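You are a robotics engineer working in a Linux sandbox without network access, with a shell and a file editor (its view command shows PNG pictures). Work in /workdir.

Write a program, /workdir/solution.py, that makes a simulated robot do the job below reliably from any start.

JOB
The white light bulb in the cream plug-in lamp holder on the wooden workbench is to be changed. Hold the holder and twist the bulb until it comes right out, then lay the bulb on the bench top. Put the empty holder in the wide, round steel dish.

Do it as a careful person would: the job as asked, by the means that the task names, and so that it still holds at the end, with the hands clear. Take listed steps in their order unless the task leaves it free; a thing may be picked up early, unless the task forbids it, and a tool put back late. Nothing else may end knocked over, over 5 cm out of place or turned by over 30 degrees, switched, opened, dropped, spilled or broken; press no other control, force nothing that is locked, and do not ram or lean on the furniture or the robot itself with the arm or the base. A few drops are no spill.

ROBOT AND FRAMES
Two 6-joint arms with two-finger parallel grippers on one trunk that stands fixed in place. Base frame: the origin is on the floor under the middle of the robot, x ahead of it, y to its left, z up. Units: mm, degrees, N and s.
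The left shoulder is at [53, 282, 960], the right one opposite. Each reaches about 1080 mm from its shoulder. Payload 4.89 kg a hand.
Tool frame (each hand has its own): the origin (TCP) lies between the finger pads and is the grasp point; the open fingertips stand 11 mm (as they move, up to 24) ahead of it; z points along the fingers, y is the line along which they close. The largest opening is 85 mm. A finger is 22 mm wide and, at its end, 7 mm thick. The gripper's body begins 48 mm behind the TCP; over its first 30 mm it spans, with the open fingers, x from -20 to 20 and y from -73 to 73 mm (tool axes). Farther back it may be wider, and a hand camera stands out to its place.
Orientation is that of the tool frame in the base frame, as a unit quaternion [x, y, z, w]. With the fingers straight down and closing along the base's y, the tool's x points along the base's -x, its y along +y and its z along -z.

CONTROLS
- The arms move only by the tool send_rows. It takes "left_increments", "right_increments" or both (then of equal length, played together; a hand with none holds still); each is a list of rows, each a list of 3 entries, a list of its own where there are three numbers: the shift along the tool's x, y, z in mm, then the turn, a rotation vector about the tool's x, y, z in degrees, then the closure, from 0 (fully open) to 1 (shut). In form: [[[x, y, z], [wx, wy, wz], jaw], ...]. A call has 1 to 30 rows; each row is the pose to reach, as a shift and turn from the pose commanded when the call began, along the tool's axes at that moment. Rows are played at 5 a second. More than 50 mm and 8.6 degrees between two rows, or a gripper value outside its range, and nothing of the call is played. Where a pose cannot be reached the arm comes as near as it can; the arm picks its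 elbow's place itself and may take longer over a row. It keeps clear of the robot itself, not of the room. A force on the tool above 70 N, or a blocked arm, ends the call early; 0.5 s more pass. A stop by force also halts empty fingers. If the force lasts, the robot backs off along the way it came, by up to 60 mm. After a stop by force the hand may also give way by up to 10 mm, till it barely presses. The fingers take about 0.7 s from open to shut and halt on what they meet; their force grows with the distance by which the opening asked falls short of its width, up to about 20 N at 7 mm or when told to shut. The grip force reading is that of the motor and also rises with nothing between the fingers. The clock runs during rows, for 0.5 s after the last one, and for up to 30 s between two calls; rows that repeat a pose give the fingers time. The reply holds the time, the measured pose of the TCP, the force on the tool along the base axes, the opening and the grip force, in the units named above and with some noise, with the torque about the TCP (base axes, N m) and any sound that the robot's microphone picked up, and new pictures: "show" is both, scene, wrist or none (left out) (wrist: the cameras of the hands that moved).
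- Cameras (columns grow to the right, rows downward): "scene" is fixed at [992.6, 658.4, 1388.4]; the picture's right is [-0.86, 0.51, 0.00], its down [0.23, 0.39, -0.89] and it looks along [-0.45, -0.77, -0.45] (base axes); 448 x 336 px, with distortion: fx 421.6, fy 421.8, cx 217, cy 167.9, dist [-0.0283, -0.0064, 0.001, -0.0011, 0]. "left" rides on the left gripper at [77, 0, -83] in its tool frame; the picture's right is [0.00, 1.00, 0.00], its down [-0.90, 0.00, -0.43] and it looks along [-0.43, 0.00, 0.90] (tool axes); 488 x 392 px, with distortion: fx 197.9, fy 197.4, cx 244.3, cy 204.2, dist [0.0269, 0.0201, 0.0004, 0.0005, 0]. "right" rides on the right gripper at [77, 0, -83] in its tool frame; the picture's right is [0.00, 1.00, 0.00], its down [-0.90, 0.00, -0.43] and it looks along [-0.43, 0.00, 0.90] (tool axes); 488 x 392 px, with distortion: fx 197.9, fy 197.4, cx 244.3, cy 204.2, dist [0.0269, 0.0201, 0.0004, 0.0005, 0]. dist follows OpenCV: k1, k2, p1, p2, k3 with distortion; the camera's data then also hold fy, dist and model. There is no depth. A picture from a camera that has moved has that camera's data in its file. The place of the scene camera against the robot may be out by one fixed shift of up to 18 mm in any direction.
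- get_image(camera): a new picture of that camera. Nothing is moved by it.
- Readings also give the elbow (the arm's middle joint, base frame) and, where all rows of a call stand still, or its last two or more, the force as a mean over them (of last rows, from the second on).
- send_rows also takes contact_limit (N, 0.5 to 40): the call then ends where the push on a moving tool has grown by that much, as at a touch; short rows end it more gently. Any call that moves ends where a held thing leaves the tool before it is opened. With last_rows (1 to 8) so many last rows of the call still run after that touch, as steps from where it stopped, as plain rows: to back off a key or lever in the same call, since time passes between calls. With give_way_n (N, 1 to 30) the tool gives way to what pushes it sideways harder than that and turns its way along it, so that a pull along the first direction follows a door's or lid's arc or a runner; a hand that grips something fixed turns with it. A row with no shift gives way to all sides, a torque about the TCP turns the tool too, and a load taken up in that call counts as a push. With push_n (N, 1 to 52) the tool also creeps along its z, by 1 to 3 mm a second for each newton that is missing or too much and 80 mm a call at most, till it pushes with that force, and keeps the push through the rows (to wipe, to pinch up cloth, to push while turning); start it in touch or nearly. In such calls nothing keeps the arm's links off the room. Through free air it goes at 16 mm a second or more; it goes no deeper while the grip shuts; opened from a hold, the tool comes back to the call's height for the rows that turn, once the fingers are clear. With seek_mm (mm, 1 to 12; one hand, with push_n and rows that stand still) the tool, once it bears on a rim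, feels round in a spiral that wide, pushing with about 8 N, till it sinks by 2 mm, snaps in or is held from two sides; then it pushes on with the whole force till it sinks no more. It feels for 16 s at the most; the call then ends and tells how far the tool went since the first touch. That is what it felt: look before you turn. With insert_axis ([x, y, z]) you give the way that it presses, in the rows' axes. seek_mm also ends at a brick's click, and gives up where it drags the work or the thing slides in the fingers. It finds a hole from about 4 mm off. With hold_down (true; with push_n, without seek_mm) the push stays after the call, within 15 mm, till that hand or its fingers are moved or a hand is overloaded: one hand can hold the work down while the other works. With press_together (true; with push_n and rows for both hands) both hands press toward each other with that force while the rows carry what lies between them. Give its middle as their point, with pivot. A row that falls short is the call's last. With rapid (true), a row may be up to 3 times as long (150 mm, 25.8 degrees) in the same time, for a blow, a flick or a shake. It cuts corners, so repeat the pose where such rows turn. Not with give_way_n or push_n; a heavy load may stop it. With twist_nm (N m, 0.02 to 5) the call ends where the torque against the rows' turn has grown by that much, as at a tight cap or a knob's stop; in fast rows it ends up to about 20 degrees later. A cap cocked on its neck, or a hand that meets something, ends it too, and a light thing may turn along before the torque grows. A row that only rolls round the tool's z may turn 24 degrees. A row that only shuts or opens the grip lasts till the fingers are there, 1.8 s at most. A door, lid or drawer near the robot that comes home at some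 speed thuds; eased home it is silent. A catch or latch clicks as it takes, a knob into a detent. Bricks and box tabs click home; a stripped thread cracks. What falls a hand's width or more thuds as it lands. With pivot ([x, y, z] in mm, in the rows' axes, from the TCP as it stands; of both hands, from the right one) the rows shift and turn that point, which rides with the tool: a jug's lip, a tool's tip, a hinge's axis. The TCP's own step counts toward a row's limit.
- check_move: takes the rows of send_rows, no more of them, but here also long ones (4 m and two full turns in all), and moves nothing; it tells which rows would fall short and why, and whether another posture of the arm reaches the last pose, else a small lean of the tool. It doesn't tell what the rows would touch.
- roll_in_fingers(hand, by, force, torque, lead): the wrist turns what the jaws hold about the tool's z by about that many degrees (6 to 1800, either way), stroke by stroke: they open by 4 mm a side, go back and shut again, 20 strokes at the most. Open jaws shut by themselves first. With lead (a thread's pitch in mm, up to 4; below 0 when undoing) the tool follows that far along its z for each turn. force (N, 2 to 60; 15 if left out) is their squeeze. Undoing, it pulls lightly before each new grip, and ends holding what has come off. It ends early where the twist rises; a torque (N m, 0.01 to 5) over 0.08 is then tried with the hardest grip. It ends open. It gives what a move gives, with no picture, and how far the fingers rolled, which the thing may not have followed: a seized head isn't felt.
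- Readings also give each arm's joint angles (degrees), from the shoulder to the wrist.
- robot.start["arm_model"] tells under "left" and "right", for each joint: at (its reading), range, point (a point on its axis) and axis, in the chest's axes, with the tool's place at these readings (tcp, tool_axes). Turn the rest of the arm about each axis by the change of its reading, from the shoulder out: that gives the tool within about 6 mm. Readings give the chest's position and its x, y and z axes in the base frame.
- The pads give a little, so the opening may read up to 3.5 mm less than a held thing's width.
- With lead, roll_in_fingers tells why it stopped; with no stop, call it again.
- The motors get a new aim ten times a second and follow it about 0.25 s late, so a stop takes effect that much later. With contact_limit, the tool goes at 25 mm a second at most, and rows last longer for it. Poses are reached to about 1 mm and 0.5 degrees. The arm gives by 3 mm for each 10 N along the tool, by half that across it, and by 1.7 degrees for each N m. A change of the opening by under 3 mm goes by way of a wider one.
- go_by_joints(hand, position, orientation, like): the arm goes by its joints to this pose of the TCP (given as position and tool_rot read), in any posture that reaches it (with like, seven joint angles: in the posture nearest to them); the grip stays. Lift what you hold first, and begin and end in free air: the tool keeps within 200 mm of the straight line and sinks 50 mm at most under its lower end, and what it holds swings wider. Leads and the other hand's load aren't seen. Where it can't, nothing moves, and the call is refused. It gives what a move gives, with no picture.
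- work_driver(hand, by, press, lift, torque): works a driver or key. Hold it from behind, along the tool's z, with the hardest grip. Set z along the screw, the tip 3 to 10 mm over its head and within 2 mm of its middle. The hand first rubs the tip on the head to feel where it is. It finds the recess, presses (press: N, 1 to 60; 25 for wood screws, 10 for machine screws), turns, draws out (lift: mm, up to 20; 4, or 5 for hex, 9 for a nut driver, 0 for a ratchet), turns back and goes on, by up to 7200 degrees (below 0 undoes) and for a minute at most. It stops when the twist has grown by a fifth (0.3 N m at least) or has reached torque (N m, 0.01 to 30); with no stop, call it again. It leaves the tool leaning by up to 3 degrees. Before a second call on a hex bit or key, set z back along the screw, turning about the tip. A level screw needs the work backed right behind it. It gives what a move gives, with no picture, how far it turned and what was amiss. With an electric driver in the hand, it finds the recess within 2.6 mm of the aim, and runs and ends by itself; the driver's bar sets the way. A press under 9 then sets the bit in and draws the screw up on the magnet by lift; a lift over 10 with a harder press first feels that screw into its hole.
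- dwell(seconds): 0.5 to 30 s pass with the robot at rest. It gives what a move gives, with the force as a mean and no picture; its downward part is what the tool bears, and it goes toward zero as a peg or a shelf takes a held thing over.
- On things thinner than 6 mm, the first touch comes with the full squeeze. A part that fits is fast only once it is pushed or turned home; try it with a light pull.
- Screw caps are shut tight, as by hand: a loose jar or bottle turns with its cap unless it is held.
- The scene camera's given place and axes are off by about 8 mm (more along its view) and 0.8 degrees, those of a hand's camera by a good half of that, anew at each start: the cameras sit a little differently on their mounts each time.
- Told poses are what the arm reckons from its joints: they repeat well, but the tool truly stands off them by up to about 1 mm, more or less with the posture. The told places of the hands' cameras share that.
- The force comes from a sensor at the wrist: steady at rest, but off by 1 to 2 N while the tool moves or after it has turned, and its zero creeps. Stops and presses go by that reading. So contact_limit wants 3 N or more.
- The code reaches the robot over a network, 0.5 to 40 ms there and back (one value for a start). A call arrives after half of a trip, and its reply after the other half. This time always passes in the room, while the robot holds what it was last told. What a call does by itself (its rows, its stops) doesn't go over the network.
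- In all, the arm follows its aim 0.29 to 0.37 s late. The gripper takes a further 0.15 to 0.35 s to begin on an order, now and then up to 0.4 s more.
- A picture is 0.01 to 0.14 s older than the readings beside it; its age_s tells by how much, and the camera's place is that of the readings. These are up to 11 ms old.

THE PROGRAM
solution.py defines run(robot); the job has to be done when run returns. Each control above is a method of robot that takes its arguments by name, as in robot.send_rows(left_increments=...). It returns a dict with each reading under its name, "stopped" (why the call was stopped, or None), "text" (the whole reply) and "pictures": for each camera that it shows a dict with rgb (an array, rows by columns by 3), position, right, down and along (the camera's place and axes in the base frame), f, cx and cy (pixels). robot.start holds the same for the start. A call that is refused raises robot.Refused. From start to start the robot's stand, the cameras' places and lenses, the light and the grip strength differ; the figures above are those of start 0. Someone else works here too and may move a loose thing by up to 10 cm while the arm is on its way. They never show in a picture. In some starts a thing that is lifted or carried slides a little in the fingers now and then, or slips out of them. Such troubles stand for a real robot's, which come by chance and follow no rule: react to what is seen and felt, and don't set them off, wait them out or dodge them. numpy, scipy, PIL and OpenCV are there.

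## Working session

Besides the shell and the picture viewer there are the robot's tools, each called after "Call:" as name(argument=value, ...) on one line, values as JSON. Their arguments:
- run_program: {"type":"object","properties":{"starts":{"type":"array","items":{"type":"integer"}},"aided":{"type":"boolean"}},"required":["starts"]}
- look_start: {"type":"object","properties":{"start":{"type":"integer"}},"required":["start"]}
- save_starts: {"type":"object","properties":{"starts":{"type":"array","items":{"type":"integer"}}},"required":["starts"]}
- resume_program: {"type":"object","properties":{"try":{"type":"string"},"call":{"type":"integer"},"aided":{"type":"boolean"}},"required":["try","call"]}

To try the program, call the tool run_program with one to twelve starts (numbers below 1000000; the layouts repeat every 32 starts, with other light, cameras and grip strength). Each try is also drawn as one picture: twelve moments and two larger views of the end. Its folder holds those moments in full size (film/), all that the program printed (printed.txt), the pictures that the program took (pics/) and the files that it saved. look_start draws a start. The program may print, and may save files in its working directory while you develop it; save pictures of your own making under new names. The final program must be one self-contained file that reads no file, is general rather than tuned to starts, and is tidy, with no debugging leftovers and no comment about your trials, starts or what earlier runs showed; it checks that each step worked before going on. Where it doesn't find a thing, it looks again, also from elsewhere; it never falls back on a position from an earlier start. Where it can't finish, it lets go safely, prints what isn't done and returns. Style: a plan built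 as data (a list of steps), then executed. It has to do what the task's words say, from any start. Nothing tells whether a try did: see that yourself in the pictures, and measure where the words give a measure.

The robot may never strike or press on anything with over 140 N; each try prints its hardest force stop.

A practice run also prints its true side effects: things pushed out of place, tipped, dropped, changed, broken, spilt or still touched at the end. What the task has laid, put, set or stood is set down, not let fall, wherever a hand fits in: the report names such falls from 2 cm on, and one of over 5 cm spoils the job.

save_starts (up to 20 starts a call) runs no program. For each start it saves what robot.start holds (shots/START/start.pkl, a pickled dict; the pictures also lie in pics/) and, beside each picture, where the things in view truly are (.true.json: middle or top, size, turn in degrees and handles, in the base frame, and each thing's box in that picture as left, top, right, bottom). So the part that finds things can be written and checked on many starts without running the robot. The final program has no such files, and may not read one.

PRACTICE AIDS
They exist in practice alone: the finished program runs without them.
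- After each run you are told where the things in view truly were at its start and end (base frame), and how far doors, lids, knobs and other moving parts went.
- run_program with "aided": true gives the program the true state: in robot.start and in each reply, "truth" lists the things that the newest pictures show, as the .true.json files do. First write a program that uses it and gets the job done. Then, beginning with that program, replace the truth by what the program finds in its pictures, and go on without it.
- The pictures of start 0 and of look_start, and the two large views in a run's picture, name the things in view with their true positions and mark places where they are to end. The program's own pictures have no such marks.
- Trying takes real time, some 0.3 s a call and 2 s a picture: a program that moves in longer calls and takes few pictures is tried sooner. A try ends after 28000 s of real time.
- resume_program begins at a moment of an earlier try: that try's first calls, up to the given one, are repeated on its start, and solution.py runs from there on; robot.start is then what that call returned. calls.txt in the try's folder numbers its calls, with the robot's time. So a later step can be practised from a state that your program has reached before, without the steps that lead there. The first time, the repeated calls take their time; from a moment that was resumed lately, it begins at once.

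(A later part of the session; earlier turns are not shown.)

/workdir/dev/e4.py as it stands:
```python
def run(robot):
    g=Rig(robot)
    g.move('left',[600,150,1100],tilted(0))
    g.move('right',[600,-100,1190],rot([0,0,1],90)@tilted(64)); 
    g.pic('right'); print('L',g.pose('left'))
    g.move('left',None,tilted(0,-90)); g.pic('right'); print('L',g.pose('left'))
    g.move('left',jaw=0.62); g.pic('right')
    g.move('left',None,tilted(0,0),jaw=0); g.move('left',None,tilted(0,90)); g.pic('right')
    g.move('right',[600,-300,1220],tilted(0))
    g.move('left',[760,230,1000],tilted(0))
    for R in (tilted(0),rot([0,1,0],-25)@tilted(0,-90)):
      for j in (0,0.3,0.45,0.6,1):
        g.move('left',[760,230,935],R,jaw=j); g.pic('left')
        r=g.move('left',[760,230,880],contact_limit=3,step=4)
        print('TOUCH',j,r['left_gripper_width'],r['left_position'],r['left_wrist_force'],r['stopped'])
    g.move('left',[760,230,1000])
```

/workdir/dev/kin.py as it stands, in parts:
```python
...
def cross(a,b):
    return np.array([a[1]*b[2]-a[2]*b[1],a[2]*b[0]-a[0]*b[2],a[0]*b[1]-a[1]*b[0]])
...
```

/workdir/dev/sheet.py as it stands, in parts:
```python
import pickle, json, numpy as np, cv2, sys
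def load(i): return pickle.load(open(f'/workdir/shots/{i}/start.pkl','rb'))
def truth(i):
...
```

View /workdir/dev/m.png

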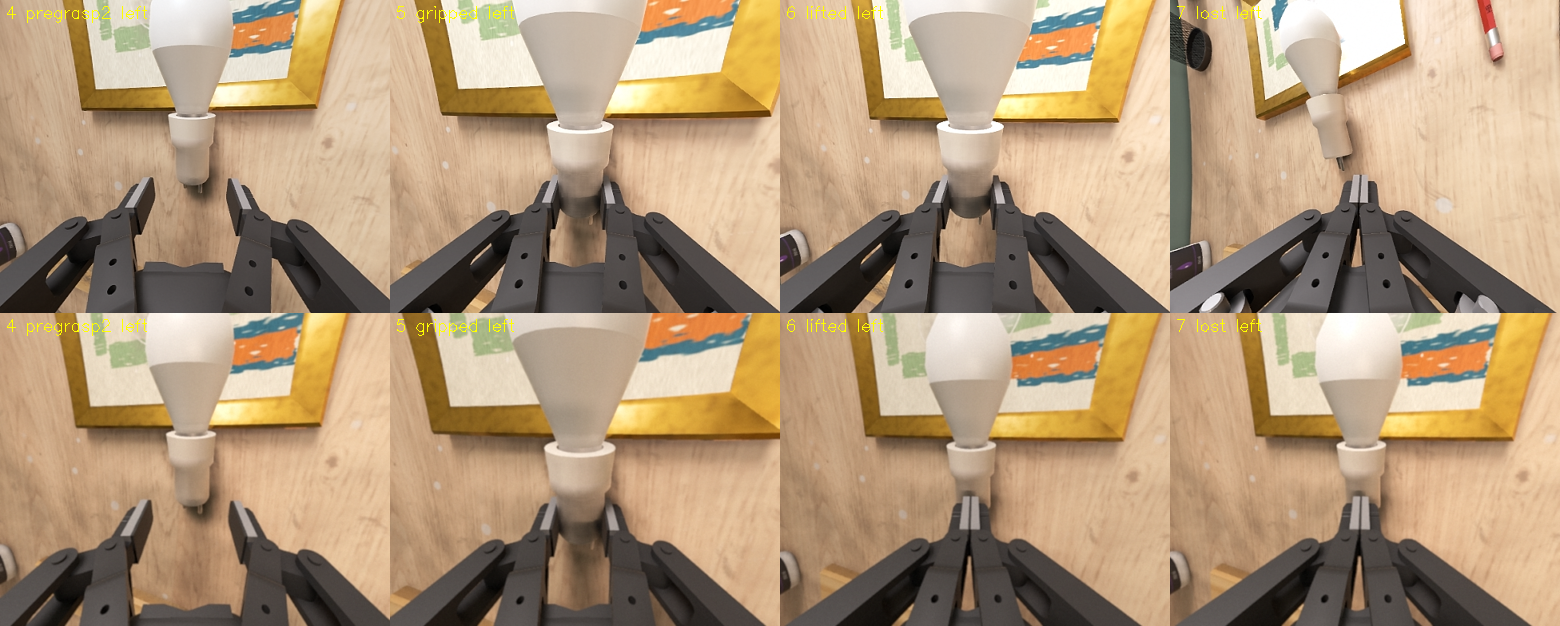

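```bash
cd /workdir && mkdir -p src && cat > src/a_geometry.py <<'E'
from dataclasses import dataclass
from itertools import product
from typing import Callable

import cv2
import numpy as np
from scipy import ndimage
from scipy.spatial.transform import Rotation

HANDS = ("left", "right")
UP = np.array([0.0, 0.0, 1.0])


class Trouble(Exception):
    """A step did not work out; the plan looks again and goes on from what it finds."""


# ---------------------------------------------------------------- geometry
# All helpers take single vectors or stacks of them. A pose is (position, 3 x 3 axes).

def norm(v):
    return np.linalg.norm(v, axis=-1)


def dot(a, b):
    return np.sum(a * b, axis=-1)


def col(x):
    return np.asarray(x)[..., None]


def unit(v):
    return np.asarray(v) / col(np.maximum(norm(v), 1e-9))


def flat(v, axis=UP):
    """The part of v that is square to the axis."""
    return v - axis * col(dot(v, axis))


def turn(axis, degrees):
    return Rotation.from_rotvec(axis * col(degrees), degrees=True).as_matrix()


def apply(axes, v):
    return (axes @ col(v))[..., 0]


def inverse(axes):
    return np.swapaxes(axes, -1, -2)


def angle_about(axis, a, b):
    return np.degrees(np.arctan2(dot(axis, np.cross(a, b)), dot(flat(a, axis), b)))


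def angle_between(a, b):
    return np.degrees(np.arctan2(norm(np.cross(a, b)), dot(a, b)))


def heading(azimuth, elevation=0.0):
    a, e = np.broadcast_arrays(np.radians(azimuth), np.radians(elevation))
    return np.stack([np.cos(a) * np.cos(e), np.sin(a) * np.cos(e), np.sin(e)], -1)


def frame(z, x):
    """Axes with this z, and with x as near to the given one as can be."""
    z = unit(z)
    z, x = np.broadcast_arrays(z, unit(flat(x, z)))
    return np.stack([x, np.cross(z, x), z], -1)


def grid(*values):
    """Every combination of the values, as one array for each."""
    return [g.ravel().astype(float) for g in np.meshgrid(*values, indexing="ij")]

E
cat > src/b_robot_model.py <<'E'

# ---------------------------------------------------------------- the robot's shape

FULL_OPENING = 85.0
PAD_LENGTH, PAD_HALF_WIDTH, PAD_THICKNESS = 37.5, 11.0, 7.0


def fingertip(opening):
    """How far the fingertips stand ahead of the TCP; they swing forward as they shut."""
    return np.sqrt(57.1 ** 2 - (opening / 2 - 4.9) ** 2) - 32.2


def hand_balls(opening):
    """The hand as balls (x, y, z, radius) in the tool frame."""
    tip, half = fingertip(opening), opening / 2
    balls = [(82, 0, -95, 22), (-42, 0, -98, 24), (0, 0, -115, 40), (0, 0, -150, 40), (0, 0, -190, 42)]
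    for side in (-1, 1):
        balls += [(x, side * (half + 3.5), tip - z, 4.5) for x in (-7, 0, 7) for z in range(4, 37, 8)]
        for x in (-7, 7):
            balls += [(x, side * (half + 11), tip - 46, 12), (x, side * (half + 21), tip - 48, 11),
                      (x, side * (half / 2 + 9), tip - 63, 12), (x, side * (half / 2 + 44), tip - 68, 12),
                      (x, side * 58, -76, 13)]
        balls.append((0, side * 18, -70, 24))
    return np.array(balls, float)


class Arm:
    """Kinematics of one six-joint arm in its working posture: elbow up, wrist not flipped."""

    JOINTS = [0, 1, 3, 4, 5, 6]

    def __init__(self, model, chest):
        self.q0 = np.array(model["at"])[self.JOINTS]
        self.limits = np.array(model["range"])[self.JOINTS]
        self.points = np.array(model["point"])[self.JOINTS] + chest
        self.axes = unit(np.array(model["axis"])[self.JOINTS])
        self.tcp = np.array(model["tcp"]) + chest
        self.tool = frame(model["tool_axes"][2], np.array(model["tool_axes"][0]))
        self.wrist = self.points[5] - flat(self.points[5] - self.points[4], self.axes[4])
        self.base = self.points[0]

    def forward(self, q):
        """The tool's pose and the arm's links as balls, for rows of joint angles."""
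        axes, shift, joints = np.eye(3), np.zeros((len(q), 3)), []
        marks = [*self.points[:5], self.wrist]
        for point, mark, axis, angle in zip(self.points, marks, self.axes, (q - self.q0).T):
            joints.append(apply(axes, mark) + shift)
            step = turn(axis, angle)
            shift, axes = shift + apply(axes, point - apply(step, point)), axes @ step
        elbow, first, second, third = joints[2:]
        links = [(elbow + (first - elbow) * t, 45) for t in np.linspace(0.2, 0.85, 5)]
        links += [(elbow, 70), (first, 58), ((first + second) / 2, 44), (second, 60),
                  ((second + third) / 2, 44), (third, 55)]
        balls = np.stack([np.column_stack([c, np.full(len(q), r)]) for c, r in links], 1)
        return apply(axes, self.tcp) + shift, axes @ self.tool, balls

    def solve(self, position, axes):
        """Joint angles for rows of poses, and the degrees to spare (below 0: out of reach)."""
        P, A, n = self.points, self.axes, self.axes[1]
        moved = axes @ self.tool.T
        wrist = position + apply(moved, self.wrist - self.tcp) - P[0]
        offset = dot(self.wrist - P[0], n) / np.maximum(norm(flat(wrist)), 1.0)
        side = np.sign(angle_about(A[0], self.wrist - P[0], n))
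        swing = angle_about(A[0], n, wrist) + side * np.degrees(np.arccos(np.clip(offset, -1, 1)))
        back = turn(A[0], -swing)
        last = apply(back @ moved, A[5])
        fifth = unit(np.cross(n, last)) * np.sign(dot(np.cross(n, A[5]), A[4]))
        total = angle_about(n, A[4], fifth)
        pitched = turn(n, total)
        goal = flat(apply(back, wrist) + P[0] - apply(pitched, self.wrist - P[3]) - P[1], n)
        upper, fore = flat(P[2] - P[1], n), flat(P[3] - P[2], n)
        cosine = (dot(goal, goal) - dot(upper, upper) - dot(fore, fore)) / (2 * norm(upper) * norm(fore))
        bend = np.degrees(np.arccos(np.clip(cosine, -1, 1))) - angle_about(n, upper, fore)
        lift = angle_about(n, upper + apply(turn(n, bend), fore), goal)
        yaw = angle_about(A[4], A[5], apply(inverse(pitched), last))
        rest = inverse(pitched @ turn(A[4], yaw)) @ back @ moved
        roll = angle_about(A[5], A[4], apply(rest, A[4]))
        q = self.q0 + np.stack([swing, lift, bend * dot(A[2], n), (total - lift - bend) * dot(A[3], n),
                                yaw, roll], -1)
        middle = self.limits.mean(1)
        q = (q - middle + 180) % 360 - 180 + middle
        spare = np.minimum(q - self.limits[:, 0], self.limits[:, 1] - q).min(-1)
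        return q, np.minimum(spare - 5, np.minimum(q[..., 2] - 14, 72 - np.abs(q[..., 4] - 90)))

    def body(self, q, opening):
        """Arm and hand as balls in the base frame, for rows of joint angles."""
        position, axes, links = self.forward(q)
        return np.concatenate([place_balls(hand_balls(opening), position, axes), links], 1)


def place_balls(balls, position, axes):
    centres = position[..., None, :] + balls[:, :3] @ inverse(axes)
    return np.concatenate([centres, np.broadcast_to(balls[:, 3:], (*centres.shape[:-1], 1))], -1)


def gap(a, b):
    """The least distance between two sets of balls."""
    apart = norm(a[..., :, None, :3] - b[..., None, :, :3]) - a[..., :, None, 3] - b[..., None, :, 3]
    return apart.min((-2, -1))

E
cat > src/c_things.py <<'E'

# ---------------------------------------------------------------- the things

@dataclass(frozen=True, eq=False)
class Shape:
    """A body of revolution. Places are (distance along the axis, radius) in mm."""
    name: str
    profile: tuple      # its solid outline
    flanks: tuple       # straight stretches of the outline: (from, to, points to sample)
    rims: tuple         # sharp circular edges: (place, points to sample)
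    globe: bool         # whether it ends in the bulb's globe
    rests: tuple        # how it may lie: (height of the origin, slope of the axis)
    grip: float = 0.0   # where along the axis it is picked up

    def radius(self, s):
        return np.interp(s, *np.transpose(self.profile), left=0.0, right=0.0)


# Holder and bulb share one origin, the middle of the holder's mouth; the axis points to the globe.
GLOBE_AT, GLOBE_RADIUS, GLOBE_SEAM = 55.0, 30.0, 46.0
THREAD_PITCH = 3.6
COLLAR_AT, PINS_AT, HOLDER_MIDDLE = -9.0, -81.0, -38.0
CAP_EDGE = (-11.0, 13.0)
DISH_RADIUS, DISH_HEIGHT = 74.0, 42.0

_PLUG, _COLLAR = ((-65.5, 16.8), (-30.0, 16.2)), ((-26.0, 19.6), (0.0, 21.0))
_CONE, _CAP = ((1.0, 13.8), (GLOBE_SEAM, 28.6)), (CAP_EDGE, (1.0, 13.2))
_GLOBE = tuple((GLOBE_AT + GLOBE_RADIUS * np.sin(a), GLOBE_RADIUS * np.cos(a))
               for a in np.radians(range(-10, 91, 10)))
_HOLDER_RIMS = ((_PLUG[0], 16), (_COLLAR[1], 20), ((0.0, 14.2), 12))

HOLDER = Shape("holder", _PLUG + _COLLAR, ((*_PLUG, 8), (*_COLLAR, 6)), _HOLDER_RIMS, False,
               ((21, 4), (0, -90)), grip=-50.0)
BULB = Shape("bulb", _CAP[:1] + _CONE + _GLOBE, ((*_CONE, 9), (*_CAP, 3)), ((_CAP[0], 8), (_CAP[1], 8)), True,
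             ((17, 16), (55, -25), (80, -65)), grip=GLOBE_AT)
LAMP = Shape("lamp", _PLUG + _COLLAR + _CONE + _GLOBE, ((*_PLUG, 8), (*_COLLAR, 6), (*_CONE, 9)),
             _HOLDER_RIMS, True, ((28, 9),), grip=-50.0)
DISH = Shape("dish", ((0, 0), (1, 0)), (), (((DISH_HEIGHT, DISH_RADIUS), 48),), False, ((0, 90),))


@dataclass
class Thing:
    """A shape at a place, in the base frame or, while it is held, in a tool's frame."""
    shape: Shape
    origin: np.ndarray
    axis: np.ndarray
    match: float = 0.0

    def at(self, s):
        return self.origin + self.axis * col(s)

    def carried(self, position, axes):
        return Thing(self.shape, position + apply(axes, self.origin), apply(axes, self.axis), self.match)

    def seen_from(self, position, axes):
        return self.carried(-apply(inverse(axes), position), inverse(axes))

    def balls(self):
        if self.shape is DISH:
            rim = self.at(DISH_HEIGHT - 8) + (DISH_RADIUS - 5) * heading(np.arange(0, 360, 8))
            return np.column_stack([rim, np.full(len(rim), 9.0)])
        places = [] if self.shape is BULB else [(PINS_AT + 8, 11), (-55, 18), (-38, 17), (-14, 22)]
        places += [(-2, 14), (20, 20), (GLOBE_AT, GLOBE_RADIUS)] if self.shape.globe else []
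        return np.array([(*self.at(s), r) for s, r in places])

E
cat > src/d_vision.py <<'E'

# ---------------------------------------------------------------- seeing

class View:
    """One picture from a hand's camera, with its edges and with what the robot hides in it."""

    BLURS = (0.0, 1.2, 2.5, 5.0)

    def __init__(self, picture, shift, robot_balls):
        self.picture = picture
        self.position = np.array(picture["position"]) + shift
        self.axes = np.array([picture["right"], picture["down"], picture["along"]], np.float32).T
        self.lens = np.array([[picture["f"], 0, picture["cx"]],
                              [0, picture.get("fy", picture["f"]), picture["cy"]], [0, 0, 1]], np.float32)
        self.dist = np.array(picture.get("dist", np.zeros(5)), np.float32)
        self.log_rgb = np.log(picture["rgb"].astype(np.float32) + 12)
        self.edges = self._edges()
        self.depth = self._depth(robot_balls)

    def _edges(self):
        """Edge strength from 0 to 1, as a vector at twice the edge normal's angle, at each blur."""
        smooth = cv2.GaussianBlur(self.log_rgb, (0, 0), 0.8)
        grey = smooth.mean(2, keepdims=True)
        smooth = grey + 2 * (cv2.GaussianBlur(smooth, (0, 0), 0.8) - cv2.GaussianBlur(grey, (0, 0), 0.8)[..., None])
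        gx, gy = (cv2.Sobel(smooth, cv2.CV_32F, dx, 1 - dx, scale=1 / 8) for dx in (1, 0))
        xx, yy, xy = (gx * gx).mean(2), (gy * gy).mean(2), (gx * gy).mean(2)
        field = np.dstack([xx - yy, 2 * xy]) / col(cv2.dilate(xx + yy, np.ones((5, 5))) + 0.018 ** 2)
        return [cv2.GaussianBlur(field, (0, 0), blur) * np.hypot(1, blur) if blur else field
                for blur in self.BLURS]

    def _depth(self, balls):
        """For each pixel, how far its ray goes before it meets one of the balls."""
        rows, columns = self.log_rgb.shape[:2]
        pixels = np.dstack(np.meshgrid(np.arange(1, columns, 3.0), np.arange(1, rows, 3.0)))
        rays = cv2.undistortPoints(pixels.reshape(-1, 1, 2), self.lens, self.dist)[:, 0]
        rays = unit(np.column_stack([rays, np.ones(len(rays))])) @ self.axes.T
        centres = balls[:, :3] - self.position
        outside = norm(centres) > balls[:, 3] + 5
        centres, radii = centres[outside], balls[outside, 3]
        along = rays @ centres.T
        inside = (radii + 1) ** 2 - dot(centres, centres) + along ** 2
        reach = np.where((inside > 0) & (along > 0), along - np.sqrt(np.abs(inside)), 9999.0).min(1)
        depth = cv2.erode(reach.reshape(pixels.shape[:2]).astype(np.float32), np.ones((2, 2)))
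        return cv2.resize(depth, (columns, rows), interpolation=cv2.INTER_NEAREST)

    def project(self, points):
        """Columns and rows of base-frame points; those outside the lens's field land far off."""
        local = (points - self.position).astype(np.float32) @ self.axes
        ahead = np.maximum(local[..., 2], 1e-2)
        x, y = np.clip(local[..., 0] / ahead, -3, 3), np.clip(local[..., 1] / ahead, -3, 3)
        k1, k2, p1, p2, k3 = self.dist
        r = np.minimum(x * x + y * y, 3)
        gain = 1 + r * (k1 + r * (k2 + r * k3))
        return (self.lens[0, 2] + self.lens[0, 0] * (x * gain + 2 * p1 * x * y + p2 * (r + 2 * x * x)),
                self.lens[1, 2] + self.lens[1, 1] * (y * gain + 2 * p2 * x * y + p1 * (r + 2 * y * y)))

    def sample(self, image, points):
        return cv2.remap(image, *self.project(points), cv2.INTER_LINEAR)

    def shows(self, points):
        depth = cv2.remap(self.depth, *self.project(points), cv2.INTER_NEAREST)
        return depth > norm(points - self.position)

    def agreement(self, points, tangents, slack):
        """How well the picture's edges follow these line pieces, give or take `slack` mm."""
        u, v = self.project(points)
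        du, dv = self.project(points + tangents)
        du, dv = du - u, dv - v
        pixels = slack * self.lens[0, 0] / norm(points[0, 0] - self.position)
        level = int(np.argmin(np.abs(np.array(self.BLURS) - pixels)))
        edge = cv2.remap(self.edges[level], u, v, cv2.INTER_LINEAR)
        return (edge[..., 0] * (dv * dv - du * du) - edge[..., 1] * 2 * du * dv) / (du * du + dv * dv + 1e-9)


def outline(shape, origin, axis, eye):
    """Points and tangents of a shape's outline as seen from the eye, for rows of its poses."""
    origin, axis = origin[:, None].astype(np.float32), axis[:, None].astype(np.float32)
    to_eye = eye.astype(np.float32) - origin
    along, off = dot(to_eye, axis), norm(flat(to_eye, axis)) + 1e-3
    front = unit(flat(to_eye, axis))
    side = np.cross(axis, front)
    parts = []

    def circle(centre, radius, u, v, count):
        angles = np.linspace(0, 2 * np.pi, count, endpoint=False, dtype=np.float32)
        cos, sin = col(np.cos(angles)), col(np.sin(angles))
        parts.append((centre + radius * (u * cos + v * sin), v * cos - u * sin))

    for (s0, r0), (s1, r1), count in shape.flanks:
        slope = (r1 - r0) / (s1 - s0)
        s = col(s0 + (s1 - s0) * (np.arange(count, dtype=np.float32) + 0.5) / count)
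        cos = col(np.clip((r0 + slope * (along - s0)) / off, -1, 1))
        for sign in (-1, 1):
            out = front * cos + side * sign * np.sqrt(1 - cos ** 2)
            points = origin + axis * s + out * (r0 + slope * (s - s0))
            parts.append((points, np.broadcast_to(axis + slope * out, points.shape)))
    for (s, r), count in shape.rims:
        circle(origin + axis * s, r, front, side, count)
    if shape.globe:
        ray = to_eye - axis * GLOBE_AT
        near = GLOBE_RADIUS / col(np.maximum(norm(ray), GLOBE_RADIUS + 1))
        circle(origin + axis * GLOBE_AT + ray * near ** 2, GLOBE_RADIUS * np.sqrt(1 - near ** 2),
               side, np.cross(unit(ray), side), 36)
    return [np.concatenate(arrays, 1) for arrays in zip(*parts)]


def in_sight(thing, points, view):
    """Which of a thing's outline points neither the thing itself nor the robot hides."""
    steps = np.array([0, 3, 6, 10, 15, 22, 30, 40, 52, 66, 82, 100, 125])
    ray = points[:, None] + unit(view.position - points)[:, None] * col(steps) - thing.origin
    depth = thing.shape.radius(dot(ray, thing.axis)) - norm(flat(ray, thing.axis))
    return (depth[:, 1:] < 0.6).all(1) & ((depth[:, 0] < 0.3) | (dot(ray[:, 0], thing.axis) < 2)) \
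        & view.shows(points[None])[0]


def climb(score, start, spread, rounds, tries):
    """Maximise score(rows of parameters, their mean, share of the spread left) by sampling."""
    random = np.random.default_rng(0)
    mean, cover = np.array(start, float), np.diag(np.square(spread, dtype=float))
    for _ in range(rounds):
        samples = random.multivariate_normal(mean, cover, tries)
        samples[0] = mean
        share = np.sqrt(np.mean(np.diag(cover) / np.square(spread)))
        best = samples[np.argsort(-score(samples, share))[:tries // 10]]
        cover = 0.3 * cover + 0.7 * (best - mean).T @ (best - mean) / len(best)
        mean = best.mean(0)
    return mean


def match(shape, origin, axis, views, slack):
    """How well rows of poses fit the views, from 0 to 1; the first row decides what is hidden."""
    total, count = 0.0, 0
    for view in views:
        points, tangents = outline(shape, origin, axis, view.position)
        seen = in_sight(Thing(shape, origin[0], axis[0]), points[0], view)
        if seen.any():
            total = total + view.agreement(points[:, seen], tangents[:, seen], slack).sum(1)
            count += seen.sum()
    return total / max(count, 30) + np.zeros(len(origin))


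def refine(thing, views, mm, degrees, misfit, rounds=16, tries=250):
    """The pose near the given one that best fits the views, less what `misfit` holds against it."""
    shape, across = thing.shape, frame(thing.axis, np.array([0.6, 0.8, 0.1]))[:, :2]
    pivot = np.mean([shape.profile[0][0], shape.profile[-1][0]])

    def poses(x):
        axis = unit(thing.axis + np.radians(x[:, 3:]) @ across.T)
        return Thing(shape, thing.at(pivot) + x[:, :3] - axis * pivot, axis)

    def score(x, share):
        rows = poses(x)
        return match(shape, rows.origin, rows.axis, views, 0.4 * mm * share) - misfit(rows)

    best = poses(climb(score, np.zeros(5), [mm] * 3 + [degrees] * 2, rounds, tries)[None])
    quality = match(shape, best.origin, best.axis, views, 0.0) - misfit(best)
    return Thing(shape, best.origin[0], best.axis[0], float(quality[0]))


def underside(thing):
    """The height of a thing's lowest point."""
    s, r = np.transpose(thing.shape.profile)
    rise = thing.axis[..., 2:]
    return (thing.origin[..., 2:] + s * rise - r * np.sqrt(np.maximum(1 - rise ** 2, 0))).min(-1)


def resting_on(height, above=16.0):
    """A misfit for poses that sink into the bench, or float higher than something flat on it."""
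    def misfit(rows):
        air = underside(rows) - height
        if rows.shape is DISH:
            return 0.004 * air ** 2 + 2 * (1 - rows.axis[:, 2] ** 2) * 30
        return 0.004 * (air - np.clip(air, -1, above)) ** 2
    return misfit


def search(shape, views, height, places, keep=10):
    """Poses of a shape resting at any of these (x, y) places, the best-fitting first."""
    anchor = GLOBE_AT if shape.globe else HOLDER_MIDDLE if shape is HOLDER else 0.0
    found = []
    for rise, slope in shape.rests:
        for azimuth in range(0, 360, 360 if abs(slope) == 90 else 12 if slope > 0 else 30):
            axis = np.broadcast_to(heading(azimuth, slope), (len(places), 3))
            origin = np.column_stack([places, np.full(len(places), height + rise)]) - flat(axis) * anchor
            total, count = 0.0, 0
            for view in views:
                points, tangents = (a[:, ::3] for a in outline(shape, origin, axis, view.position))
                seen = view.shows(points)
                total = total + (view.agreement(points, tangents, 3.0) * seen).sum(1)
                count = count + seen.sum(1)
            score = total / np.maximum(count, 0.6 * points.shape[1] * len(views))
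            found += [Thing(shape, origin[i], axis[i], score[i]) for i in np.argsort(-score)[:keep]]
    distinct = []
    for thing in sorted(found, key=lambda t: -t.match):
        if len(distinct) < keep and all(norm(thing.at(anchor) - other.at(anchor)) > 12
                                        or dot(thing.axis, other.axis) < 0.8 for other in distinct):
            distinct.append(thing)
    fitted = [refine(thing, views, 4.0, 6.0, resting_on(height), rounds=9, tries=120) for thing in distinct]
    return sorted(fitted, key=lambda t: -t.match)


def camera_shift(shots):
    """Where a hand's camera truly sits, in the tool frame, from how it sees its own finger pads.

    shots: (view, tool position, tool axes, opening) for pictures with nothing between the fingers.
    """
    def pad_edges(opening):
        tip, half, w = fingertip(opening), opening / 2, PAD_HALF_WIDTH
        corners = np.array([(-w, half, tip - PAD_LENGTH + 4), (-w, half, tip), (w, half, tip),
                            (w, half + PAD_THICKNESS, tip), (w, half + PAD_THICKNESS, tip - 20)])
        pieces = [(a + (b - a) * t, unit(b - a)) for side in (-1, 1)
                  for a, b in zip(corners[:-1] * [1, side, 1], corners[1:] * [1, side, 1])
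                  for t in np.linspace(0.2, 0.8, 2 + int(norm(b - a) / 5))]
        return np.swapaxes(pieces, 0, 1)

    def score(shifts, share):
        total = -0.001 * dot(shifts, shifts)
        for view, position, axes, opening in shots:
            points, tangents = pad_edges(opening)
            placed = position + (points - shifts[:, None]) @ axes.T
            total = total + view.agreement(placed, tangents @ axes.T, 1.6 * share).mean(1) / len(shots)
        return total

    return climb(score, np.zeros(3), [4.0] * 3, 14, 300)

E
cat > dev/lib.py <<'E'
import glob,pickle,sys,time,numpy as np
np.set_printoptions(precision=1,suppress=True,linewidth=200)
for _f in sorted(glob.glob('/workdir/src/[a-e]_*.py')): exec(compile(open(_f).read(),_f,'exec'))
HN,BN,DN='plug-in lamp holder','light bulb','steel parts dish'
class Log:
    def __init__(s,run):
        d=pickle.load(open(f'/workdir/runs/{run}/log.pkl','rb')); s.log=d['log']; s.start=d['start']
        s.arms={h:Arm(s.start['arm_model'][h],np.array(s.start['chest position'])) for h in HANDS}
        s.shift={h:np.zeros(3) for h in HANDS}
    def pose(s,st,h): return np.array(st[h+'_position'],float),Rotation.from_quat(st[h+'_tool_rot']).as_matrix()
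    def balls(s,st):
        out=[]
        for h in HANDS:
            q=np.array(st[h+'_joint angles'])[Arm.JOINTS][None]
            out+= [s.arms[h].forward(q)[2][0],place_balls(hand_balls(st[h+'_gripper_width']),*s.pose(st,h))]
        return np.vstack(out)
    def view(s,e):
        return View(e['pic'],s.pose(e['state'],e['cam'])[1]@s.shift[e['cam']],s.balls(e['state']))
    def get(s,tag,cam=None): return [e for e in s.log if e['tag']==tag and cam in (None,e['cam'])]
    def truth(s,e,n):
        t=[t for t in e['state']['truth'] if t['name']==n]; return np.array(t[0]['centre']) if t else None
    def shots(s,h):
        E=[dict(pic=s.start['pictures'][h],cam=h,state=s.start)]+s.get('survey',h)
        return [(s.view(e),*s.pose(e['state'],h),e['state'][h+'_gripper_width']) for e in E]
    def calibrate(s):
        for h in HANDS: s.shift[h]=np.zeros(3); s.shift[h]=camera_shift(s.shots(h))
def draw(view,things,sc=2,crop=None,mask=False):
    im=cv2.resize(view.picture['rgb'][:,:,::-1].copy(),None,fx=sc,fy=sc,interpolation=cv2.INTER_CUBIC)
    if mask: im[cv2.resize(view.depth,None,fx=sc,fy=sc,interpolation=0)<5000,2]=140
    for t in things:
        p,_=outline(t.shape,t.origin[None],t.axis[None],view.position); seen=in_sight(t,p[0],view); u,v=view.project(p[0])
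        for a,b in zip(u[seen],v[seen]): cv2.circle(im,(int((a+.5)*sc),int((b+.5)*sc)),max(1,int(sc/3)),(0,255,0),-1)
    if crop:
        t=things[0]; u,v=view.project(t.at(0 if t.shape is not HOLDER else -30.)[None]); r=int(crop*sc)
        im=cv2.copyMakeBorder(im,r,r,r,r,0); x,y=int(np.clip(u[0],0,487)*sc),int(np.clip(v[0],0,391)*sc); im=im[y:y+2*r,x:x+2*r].copy()
    return im
def tile(T,cols,name='m'):
    h=max(t.shape[0] for t in T); w=max(t.shape[1] for t in T)
    T=[cv2.copyMakeBorder(t,0,h-t.shape[0],0,w-t.shape[1],0) for t in T]
    while len(T)%cols: T.append(T[0]*0)
    cv2.imwrite(f'/workdir/dev/{name}.png',np.vstack([np.hstack(T[k:k+cols]) for k in range(0,len(T),cols)]))
RUNS=['008_start2']+[f'009_start{i}' for i in range(4,12)]
E
cat > dev/v1.py <<'E'
exec(open('/workdir/dev/lib.py').read())
T=[]
for r in RUNS:
    L=Log(r)
    for h in HANDS:
        st=L.log[-1]['state']; q=np.array(st[h+'_joint angles'])[Arm.JOINTS]; p,R=L.pose(st,h)
        qq,sp=L.arms[h].solve(p[None],R[None]); 
        sh=L.shots(h); t=time.time(); s=camera_shift(sh)
        print(r,h,'ik',np.abs(qq-q).max().round(2),'fk',norm(L.arms[h].forward(q[None])[0]-p),s,[camera_shift([x]) for x in sh],round(time.time()-t,2))
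        if len(T)<6:
            v,p,R,w=sh[1]; im=cv2.resize((255*(v.picture['rgb'][:,:,::-1]/255.)**.6).astype('u1'),None,fx=6,fy=6,interpolation=cv2.INTER_CUBIC)
            tip=fingertip(w)
            for sd in(-1,1):
                C=np.array([(-11,w/2,tip-37.5),(-11,w/2,tip),(11,w/2,tip),(11,w/2+7,tip),(11,w/2+7,tip-37.5)])*[1,sd,1]
                u,vv=v.project(p+(C-s)@R.T); cv2.polylines(im,[np.int32(np.c_[u+.5,vv+.5]*6)],False,(0,255,0),1)
            T.append(im[220*6:340*6,110*6:215*6])
tile(T,3)
E
python3 dev/v1.py
```

```text
008_start2 left ik 0.08 fk [0.6] [-3.5  2.1 -1.4] [array([-3.5,  2.2, -1.6]), array([-3.4,  1.9, -1.3]), array([-3.3,  2. , -1.5])] 0.16
008_start2 right ik 0.04 fk [0.3] [-0.6  5.7  4.4] [array([0.5, 5. , 5.3]), array([-0.9,  6. ,  4.2])] 0.13
009_start4 left ik 0.18 fk [1.6] [-5.   4.8 -4.3] [array([-5.1,  4.9, -3.7]), array([-5. ,  4.8, -4.3]), array([-4.9,  4.8, -4.7])] 0.29
009_start4 right ik 0.1 fk [1.1] [ 1.1 -2.1 -0.3] [array([ 1.1, -2.1, -0.3]), array([ 1.2, -2.2, -0.4])] 0.19
009_start5 left ik 0.11 fk [0.3] [-1.8 -0.5  0.6] [array([-2.4, -0.6,  0.4]), array([-1.4, -0.3,  0.6]), array([-0.8, -0.5,  0.7])] 0.28
009_start5 right ik 0.06 fk [1.] [-5.9  2.8  4.2] [array([-6.2,  2.8,  4. ]), array([-5.9,  2.7,  4.3])] 0.18
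009_start6 left ik 0.1 fk [0.7] [-3.2 -5.1  0.5] [array([-3.3, -5.3,  0.6]), array([-3.4, -5. ,  0.9]), array([-3.1, -5. ,  0.5])] 0.28
009_start6 right ik 0.1 fk [0.7] [-0.4 -1.4  8.2] [array([-0.5, -1.3,  8.2]), array([-0.4, -1.5,  8.3])] 0.14
009_start7 left ik 0.09 fk [0.7] [-1.1  2.2  2.2] [array([-1.1,  2.3,  2. ]), array([-0.8,  2.1,  2.7]), array([-1. ,  2.1,  2.2])] 0.21
009_start7 right ik 0.06 fk [1.1] [ 5.3  4.  -5.4] [array([ 5.1,  4.2, -5. ]), array([ 5.6,  3.8, -4.6])] 0.14
009_start8 left ik 0.12 fk [0.9] [-4.8 -0.3 -3.6] [array([-5.3, -0.1, -4.1]), array([-4.7, -0.4, -3.6]), array([-4.7, -0.1, -3.6])] 0.26
009_start8 right ik 0.07 fk [0.6] [-1.1 -0.   4.4] [array([-1.5, -0.1,  4.5]), array([-0.5, -0.1,  5.2])] 0.16
009_start9 left ik 0.08 fk [0.2] [-1.1  2.  -1.2] [array([-1. ,  1.9, -1. ]), array([-1.3,  2. , -1.2]), array([-1.3,  2.1, -1.5])] 0.23
009_start9 right ik 0.07 fk [0.8] [-0.6 -0.4  1.8] [array([-0.6, -0.6,  1.5]), array([-0.5, -0.2,  1.2])] 0.12
009_start10 left ik 0.2 fk [0.4] [0.2 3.9 3.4] [array([-1.2,  4. ,  3. ]), array([0.5, 3.8, 3.2]), array([0.2, 3.8, 3.5])] 0.17
009_start10 right ik 0.03 fk [0.6] [-1.4 -1.7 -3.1] [array([-1.9, -1.7, -3.4]), array([-1.2, -1.7, -2.9])] 0.15
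009_start11 left ik 0.11 fk [0.5] [ 6.1  2.1 -6.4] [array([ 5.7,  2.1, -6.5]), array([ 6.2,  2.1, -6.4]), array([ 6.9,  2. , -4.8])] 0.18
009_start11 right ik 0.05 fk [0.8] [-3.4 -2.3  2. ] [array([-3.4, -2.3,  1.8]), array([-3.1, -2.3,  3. ])] 0.14
```

View /workdir/dev/m.png

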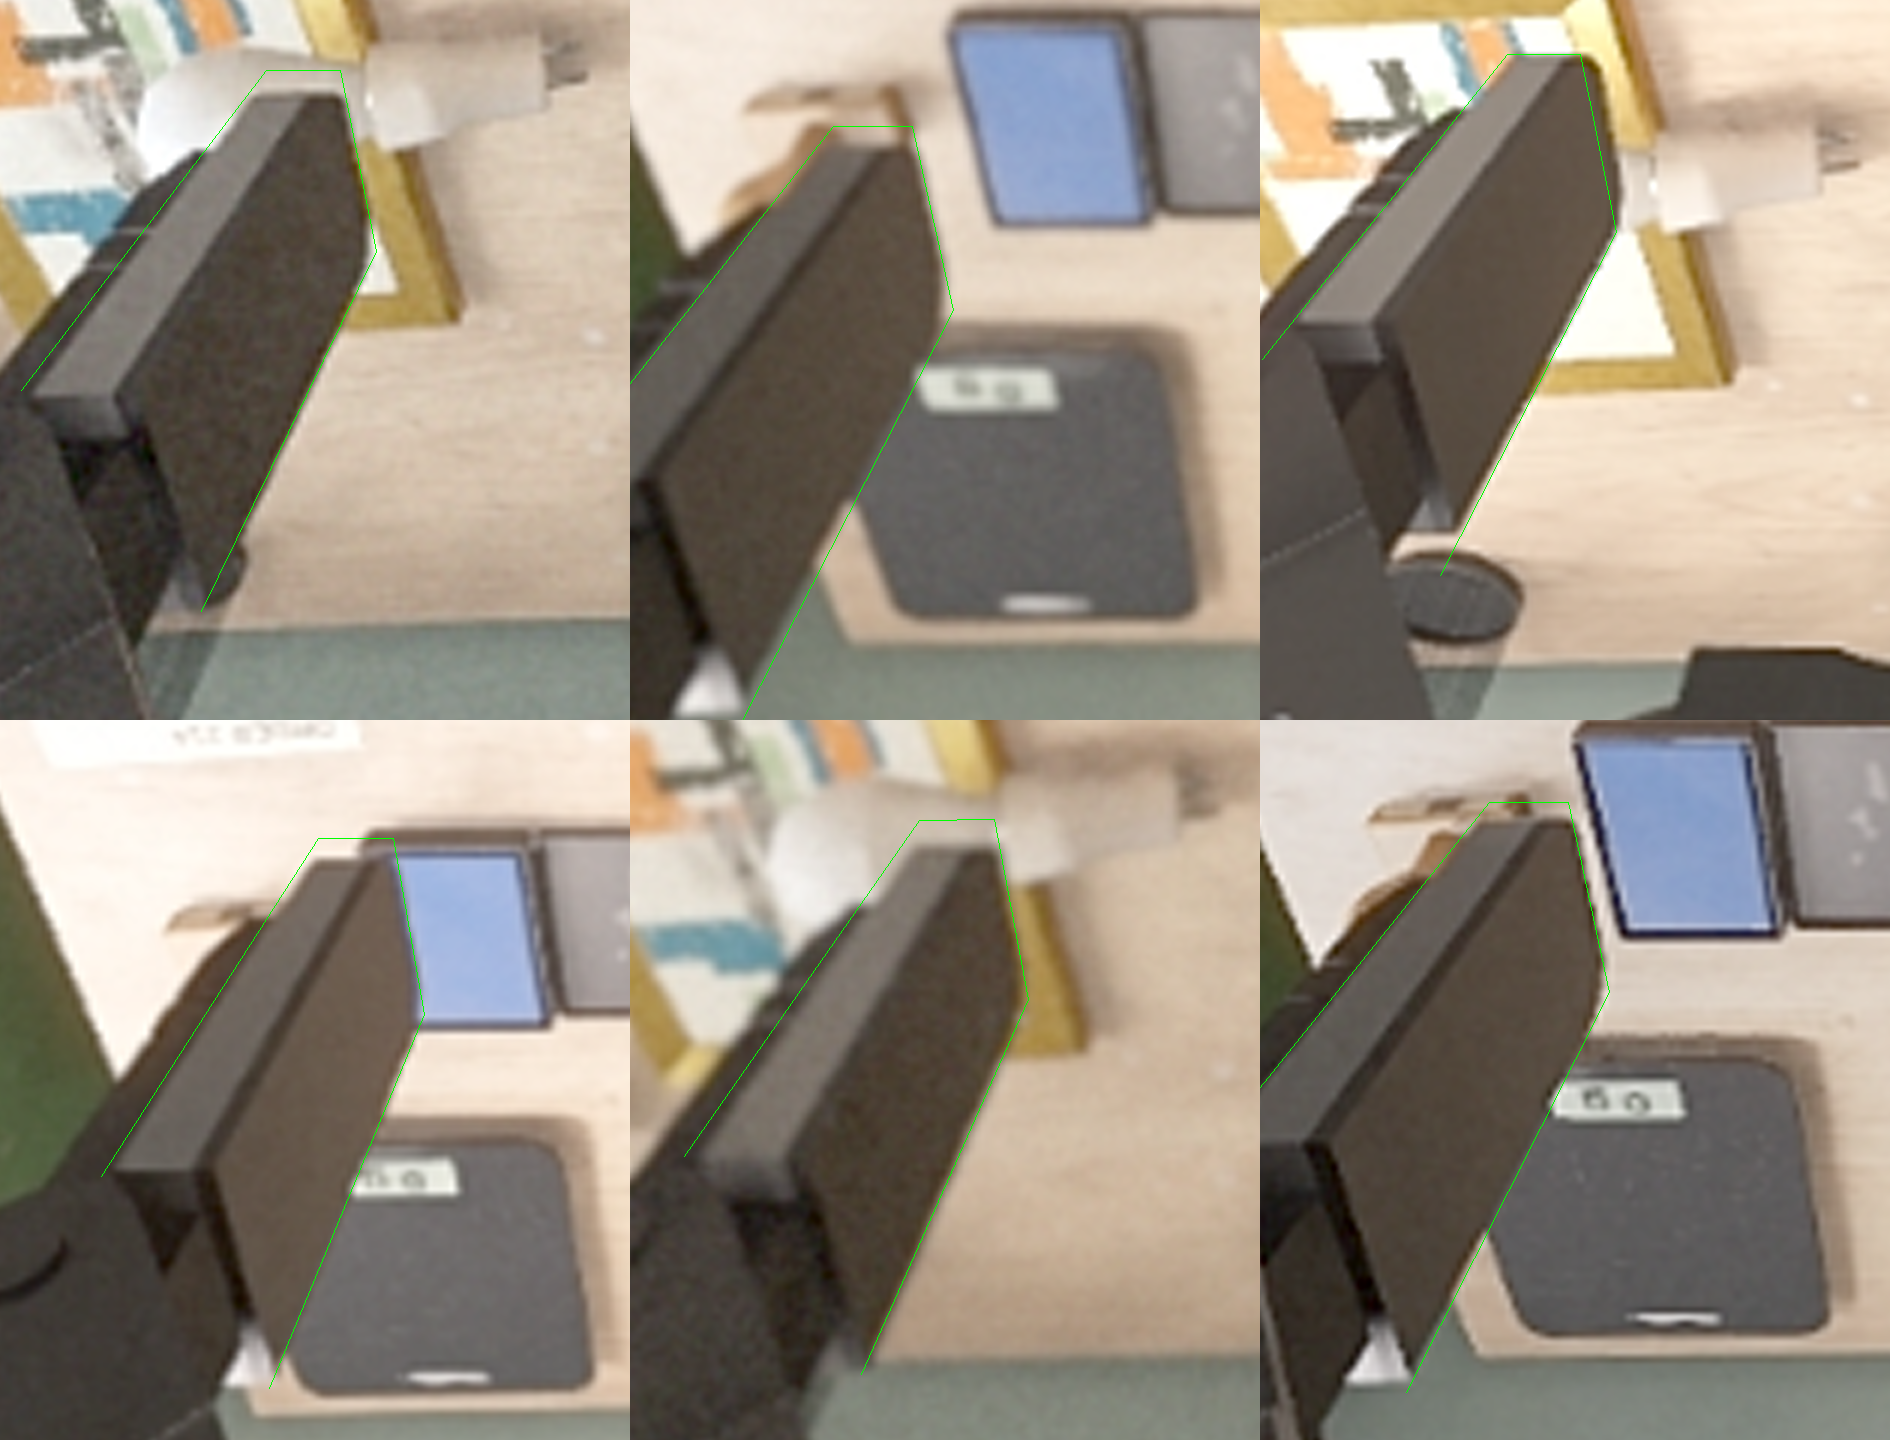

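```bash
cd /workdir && cat > dev/v2.py <<'E'
exec(open('/workdir/dev/lib.py').read())
shots=[]
for i in range(34):
    s=pickle.load(open(f'/workdir/shots/{i}/start.pkl','rb'))
    for h in HANDS:
        R=Rotation.from_quat(s[h+'_tool_rot']).as_matrix()
        shots.append((View(s['pictures'][h],np.zeros(3),np.array([[0,0,0,1.]])),np.array(s[h+'_position']),R,s[h+'_gripper_width']))
def edges(w,P,which=range(4)):
    xa,zb,zc,xe=P; tip,half=fingertip(w),w/2
    E=[((xa,half,tip-30),(xa,half,tip-6),6),((-5,half,tip-zb),(5,half,tip-zb),5),((10,half+1.5,tip-zc),(10,half+5.5,tip-zc),4),((xe,half,tip-30),(xe,half,tip-8),3)]
    pcs=[((np.array(E[k][0])+(np.array(E[k][1])-E[k][0])*t)*[1,sd,1],unit(np.array(E[k][1])-E[k][0])*[1,sd,1]) for k in which for sd in(-1,1) for t in np.linspace(0,1,E[k][2])]
    return np.swapaxes(pcs,0,1)
def sc(sh,P,shifts,share,which=range(4)):
    v,p,R,w=sh; pts,tg=edges(w,P,which)
    return v.agreement(p+(pts-shifts[:,None])@R.T,tg@R.T,1.6*share).mean(1)
P=np.array([-10.7,0.,2.,10.])
for it in range(4):
    S=np.array([climb(lambda x,share:sc(sh,P,x,share,range(3))-0.001*dot(x,x),np.zeros(3),[4.]*3,14,300) for sh in shots])
    m=S.mean(0); print('P',P.round(2),'mean',m.round(2),'std',S.std(0),'score',np.percentile([sc(sh,P,s[None],0,range(3))[0] for sh,s in zip(shots,S)],[0,10,50]).round(2).tolist())
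    for k in range(4):
        ds=np.arange(-4,4,0.1); r=[]
        for d in ds:
            Q=P.copy(); Q[k]+=d; r.append(np.mean([sc(sh,Q,(s-m*[1,0,1])[None],0,[k])[0] for sh,s in zip(shots,S)]))
        P[k]+=ds[np.argmax(r)]; print('   ',k,round(max(r),2),end='')
    print()
print(P.round(2).tolist())
E
python3 dev/v2.py
```

```text
P [-10.7   0.    2.   10. ] mean [-1.5  0.1  0.7] std [3.2 2.7 4.9] score [0.39, 0.55, 0.64]
    0 0.7    1 0.68    2 0.43    3 0.43
P [-9.2  0.7  0.6 12.6] mean [-0.2  0.1  0. ] std [3.2 2.7 4.9] score [0.37, 0.53, 0.63]
    0 0.7    1 0.68    2 0.45    3 0.44
P [-9.   0.8  0.3 14.7] mean [-0.1  0.   0.2] std [3.1 2.6 5.1] score [0.37, 0.53, 0.63]
    0 0.71    1 0.68    2 0.43    3 0.44
P [-8.9  0.9  0.3 14.8] mean [-0.   0.   0.1] std [3.1 2.6 5.1] score [0.36, 0.53, 0.63]
    0 0.72    1 0.68    2 0.43    3 0.44
[-8.9, 0.9, 0.3, 14.8]
```

```bash
cd /workdir && cat >> dev/v2.py <<'E'
T=[]
for sh,s in list(zip(shots,S))[:12]:
    v,p,R,w=sh; im=cv2.resize((255*(v.picture['rgb'][:,:,::-1]/255.)**.6).astype('u1'),None,fx=4,fy=4,interpolation=cv2.INTER_CUBIC)
    pts,_=edges(w,P); u,vv=v.project(p+(pts-s)@R.T)
    for a,b in zip(u,vv): cv2.circle(im,(int((a+.5)*4),int((b+.5)*4)),1,(0,255,0),-1)
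    im=np.hstack([im[225*4:330*4,125*4:190*4],im[225*4:330*4,300*4:365*4]]); cv2.putText(im,str(s),(5,15),0,.5,(0,0,255),1); T.append(im)
tile(T[:9],3)
E
python3 dev/v2.py >/dev/null
```

```text
(no output)
```

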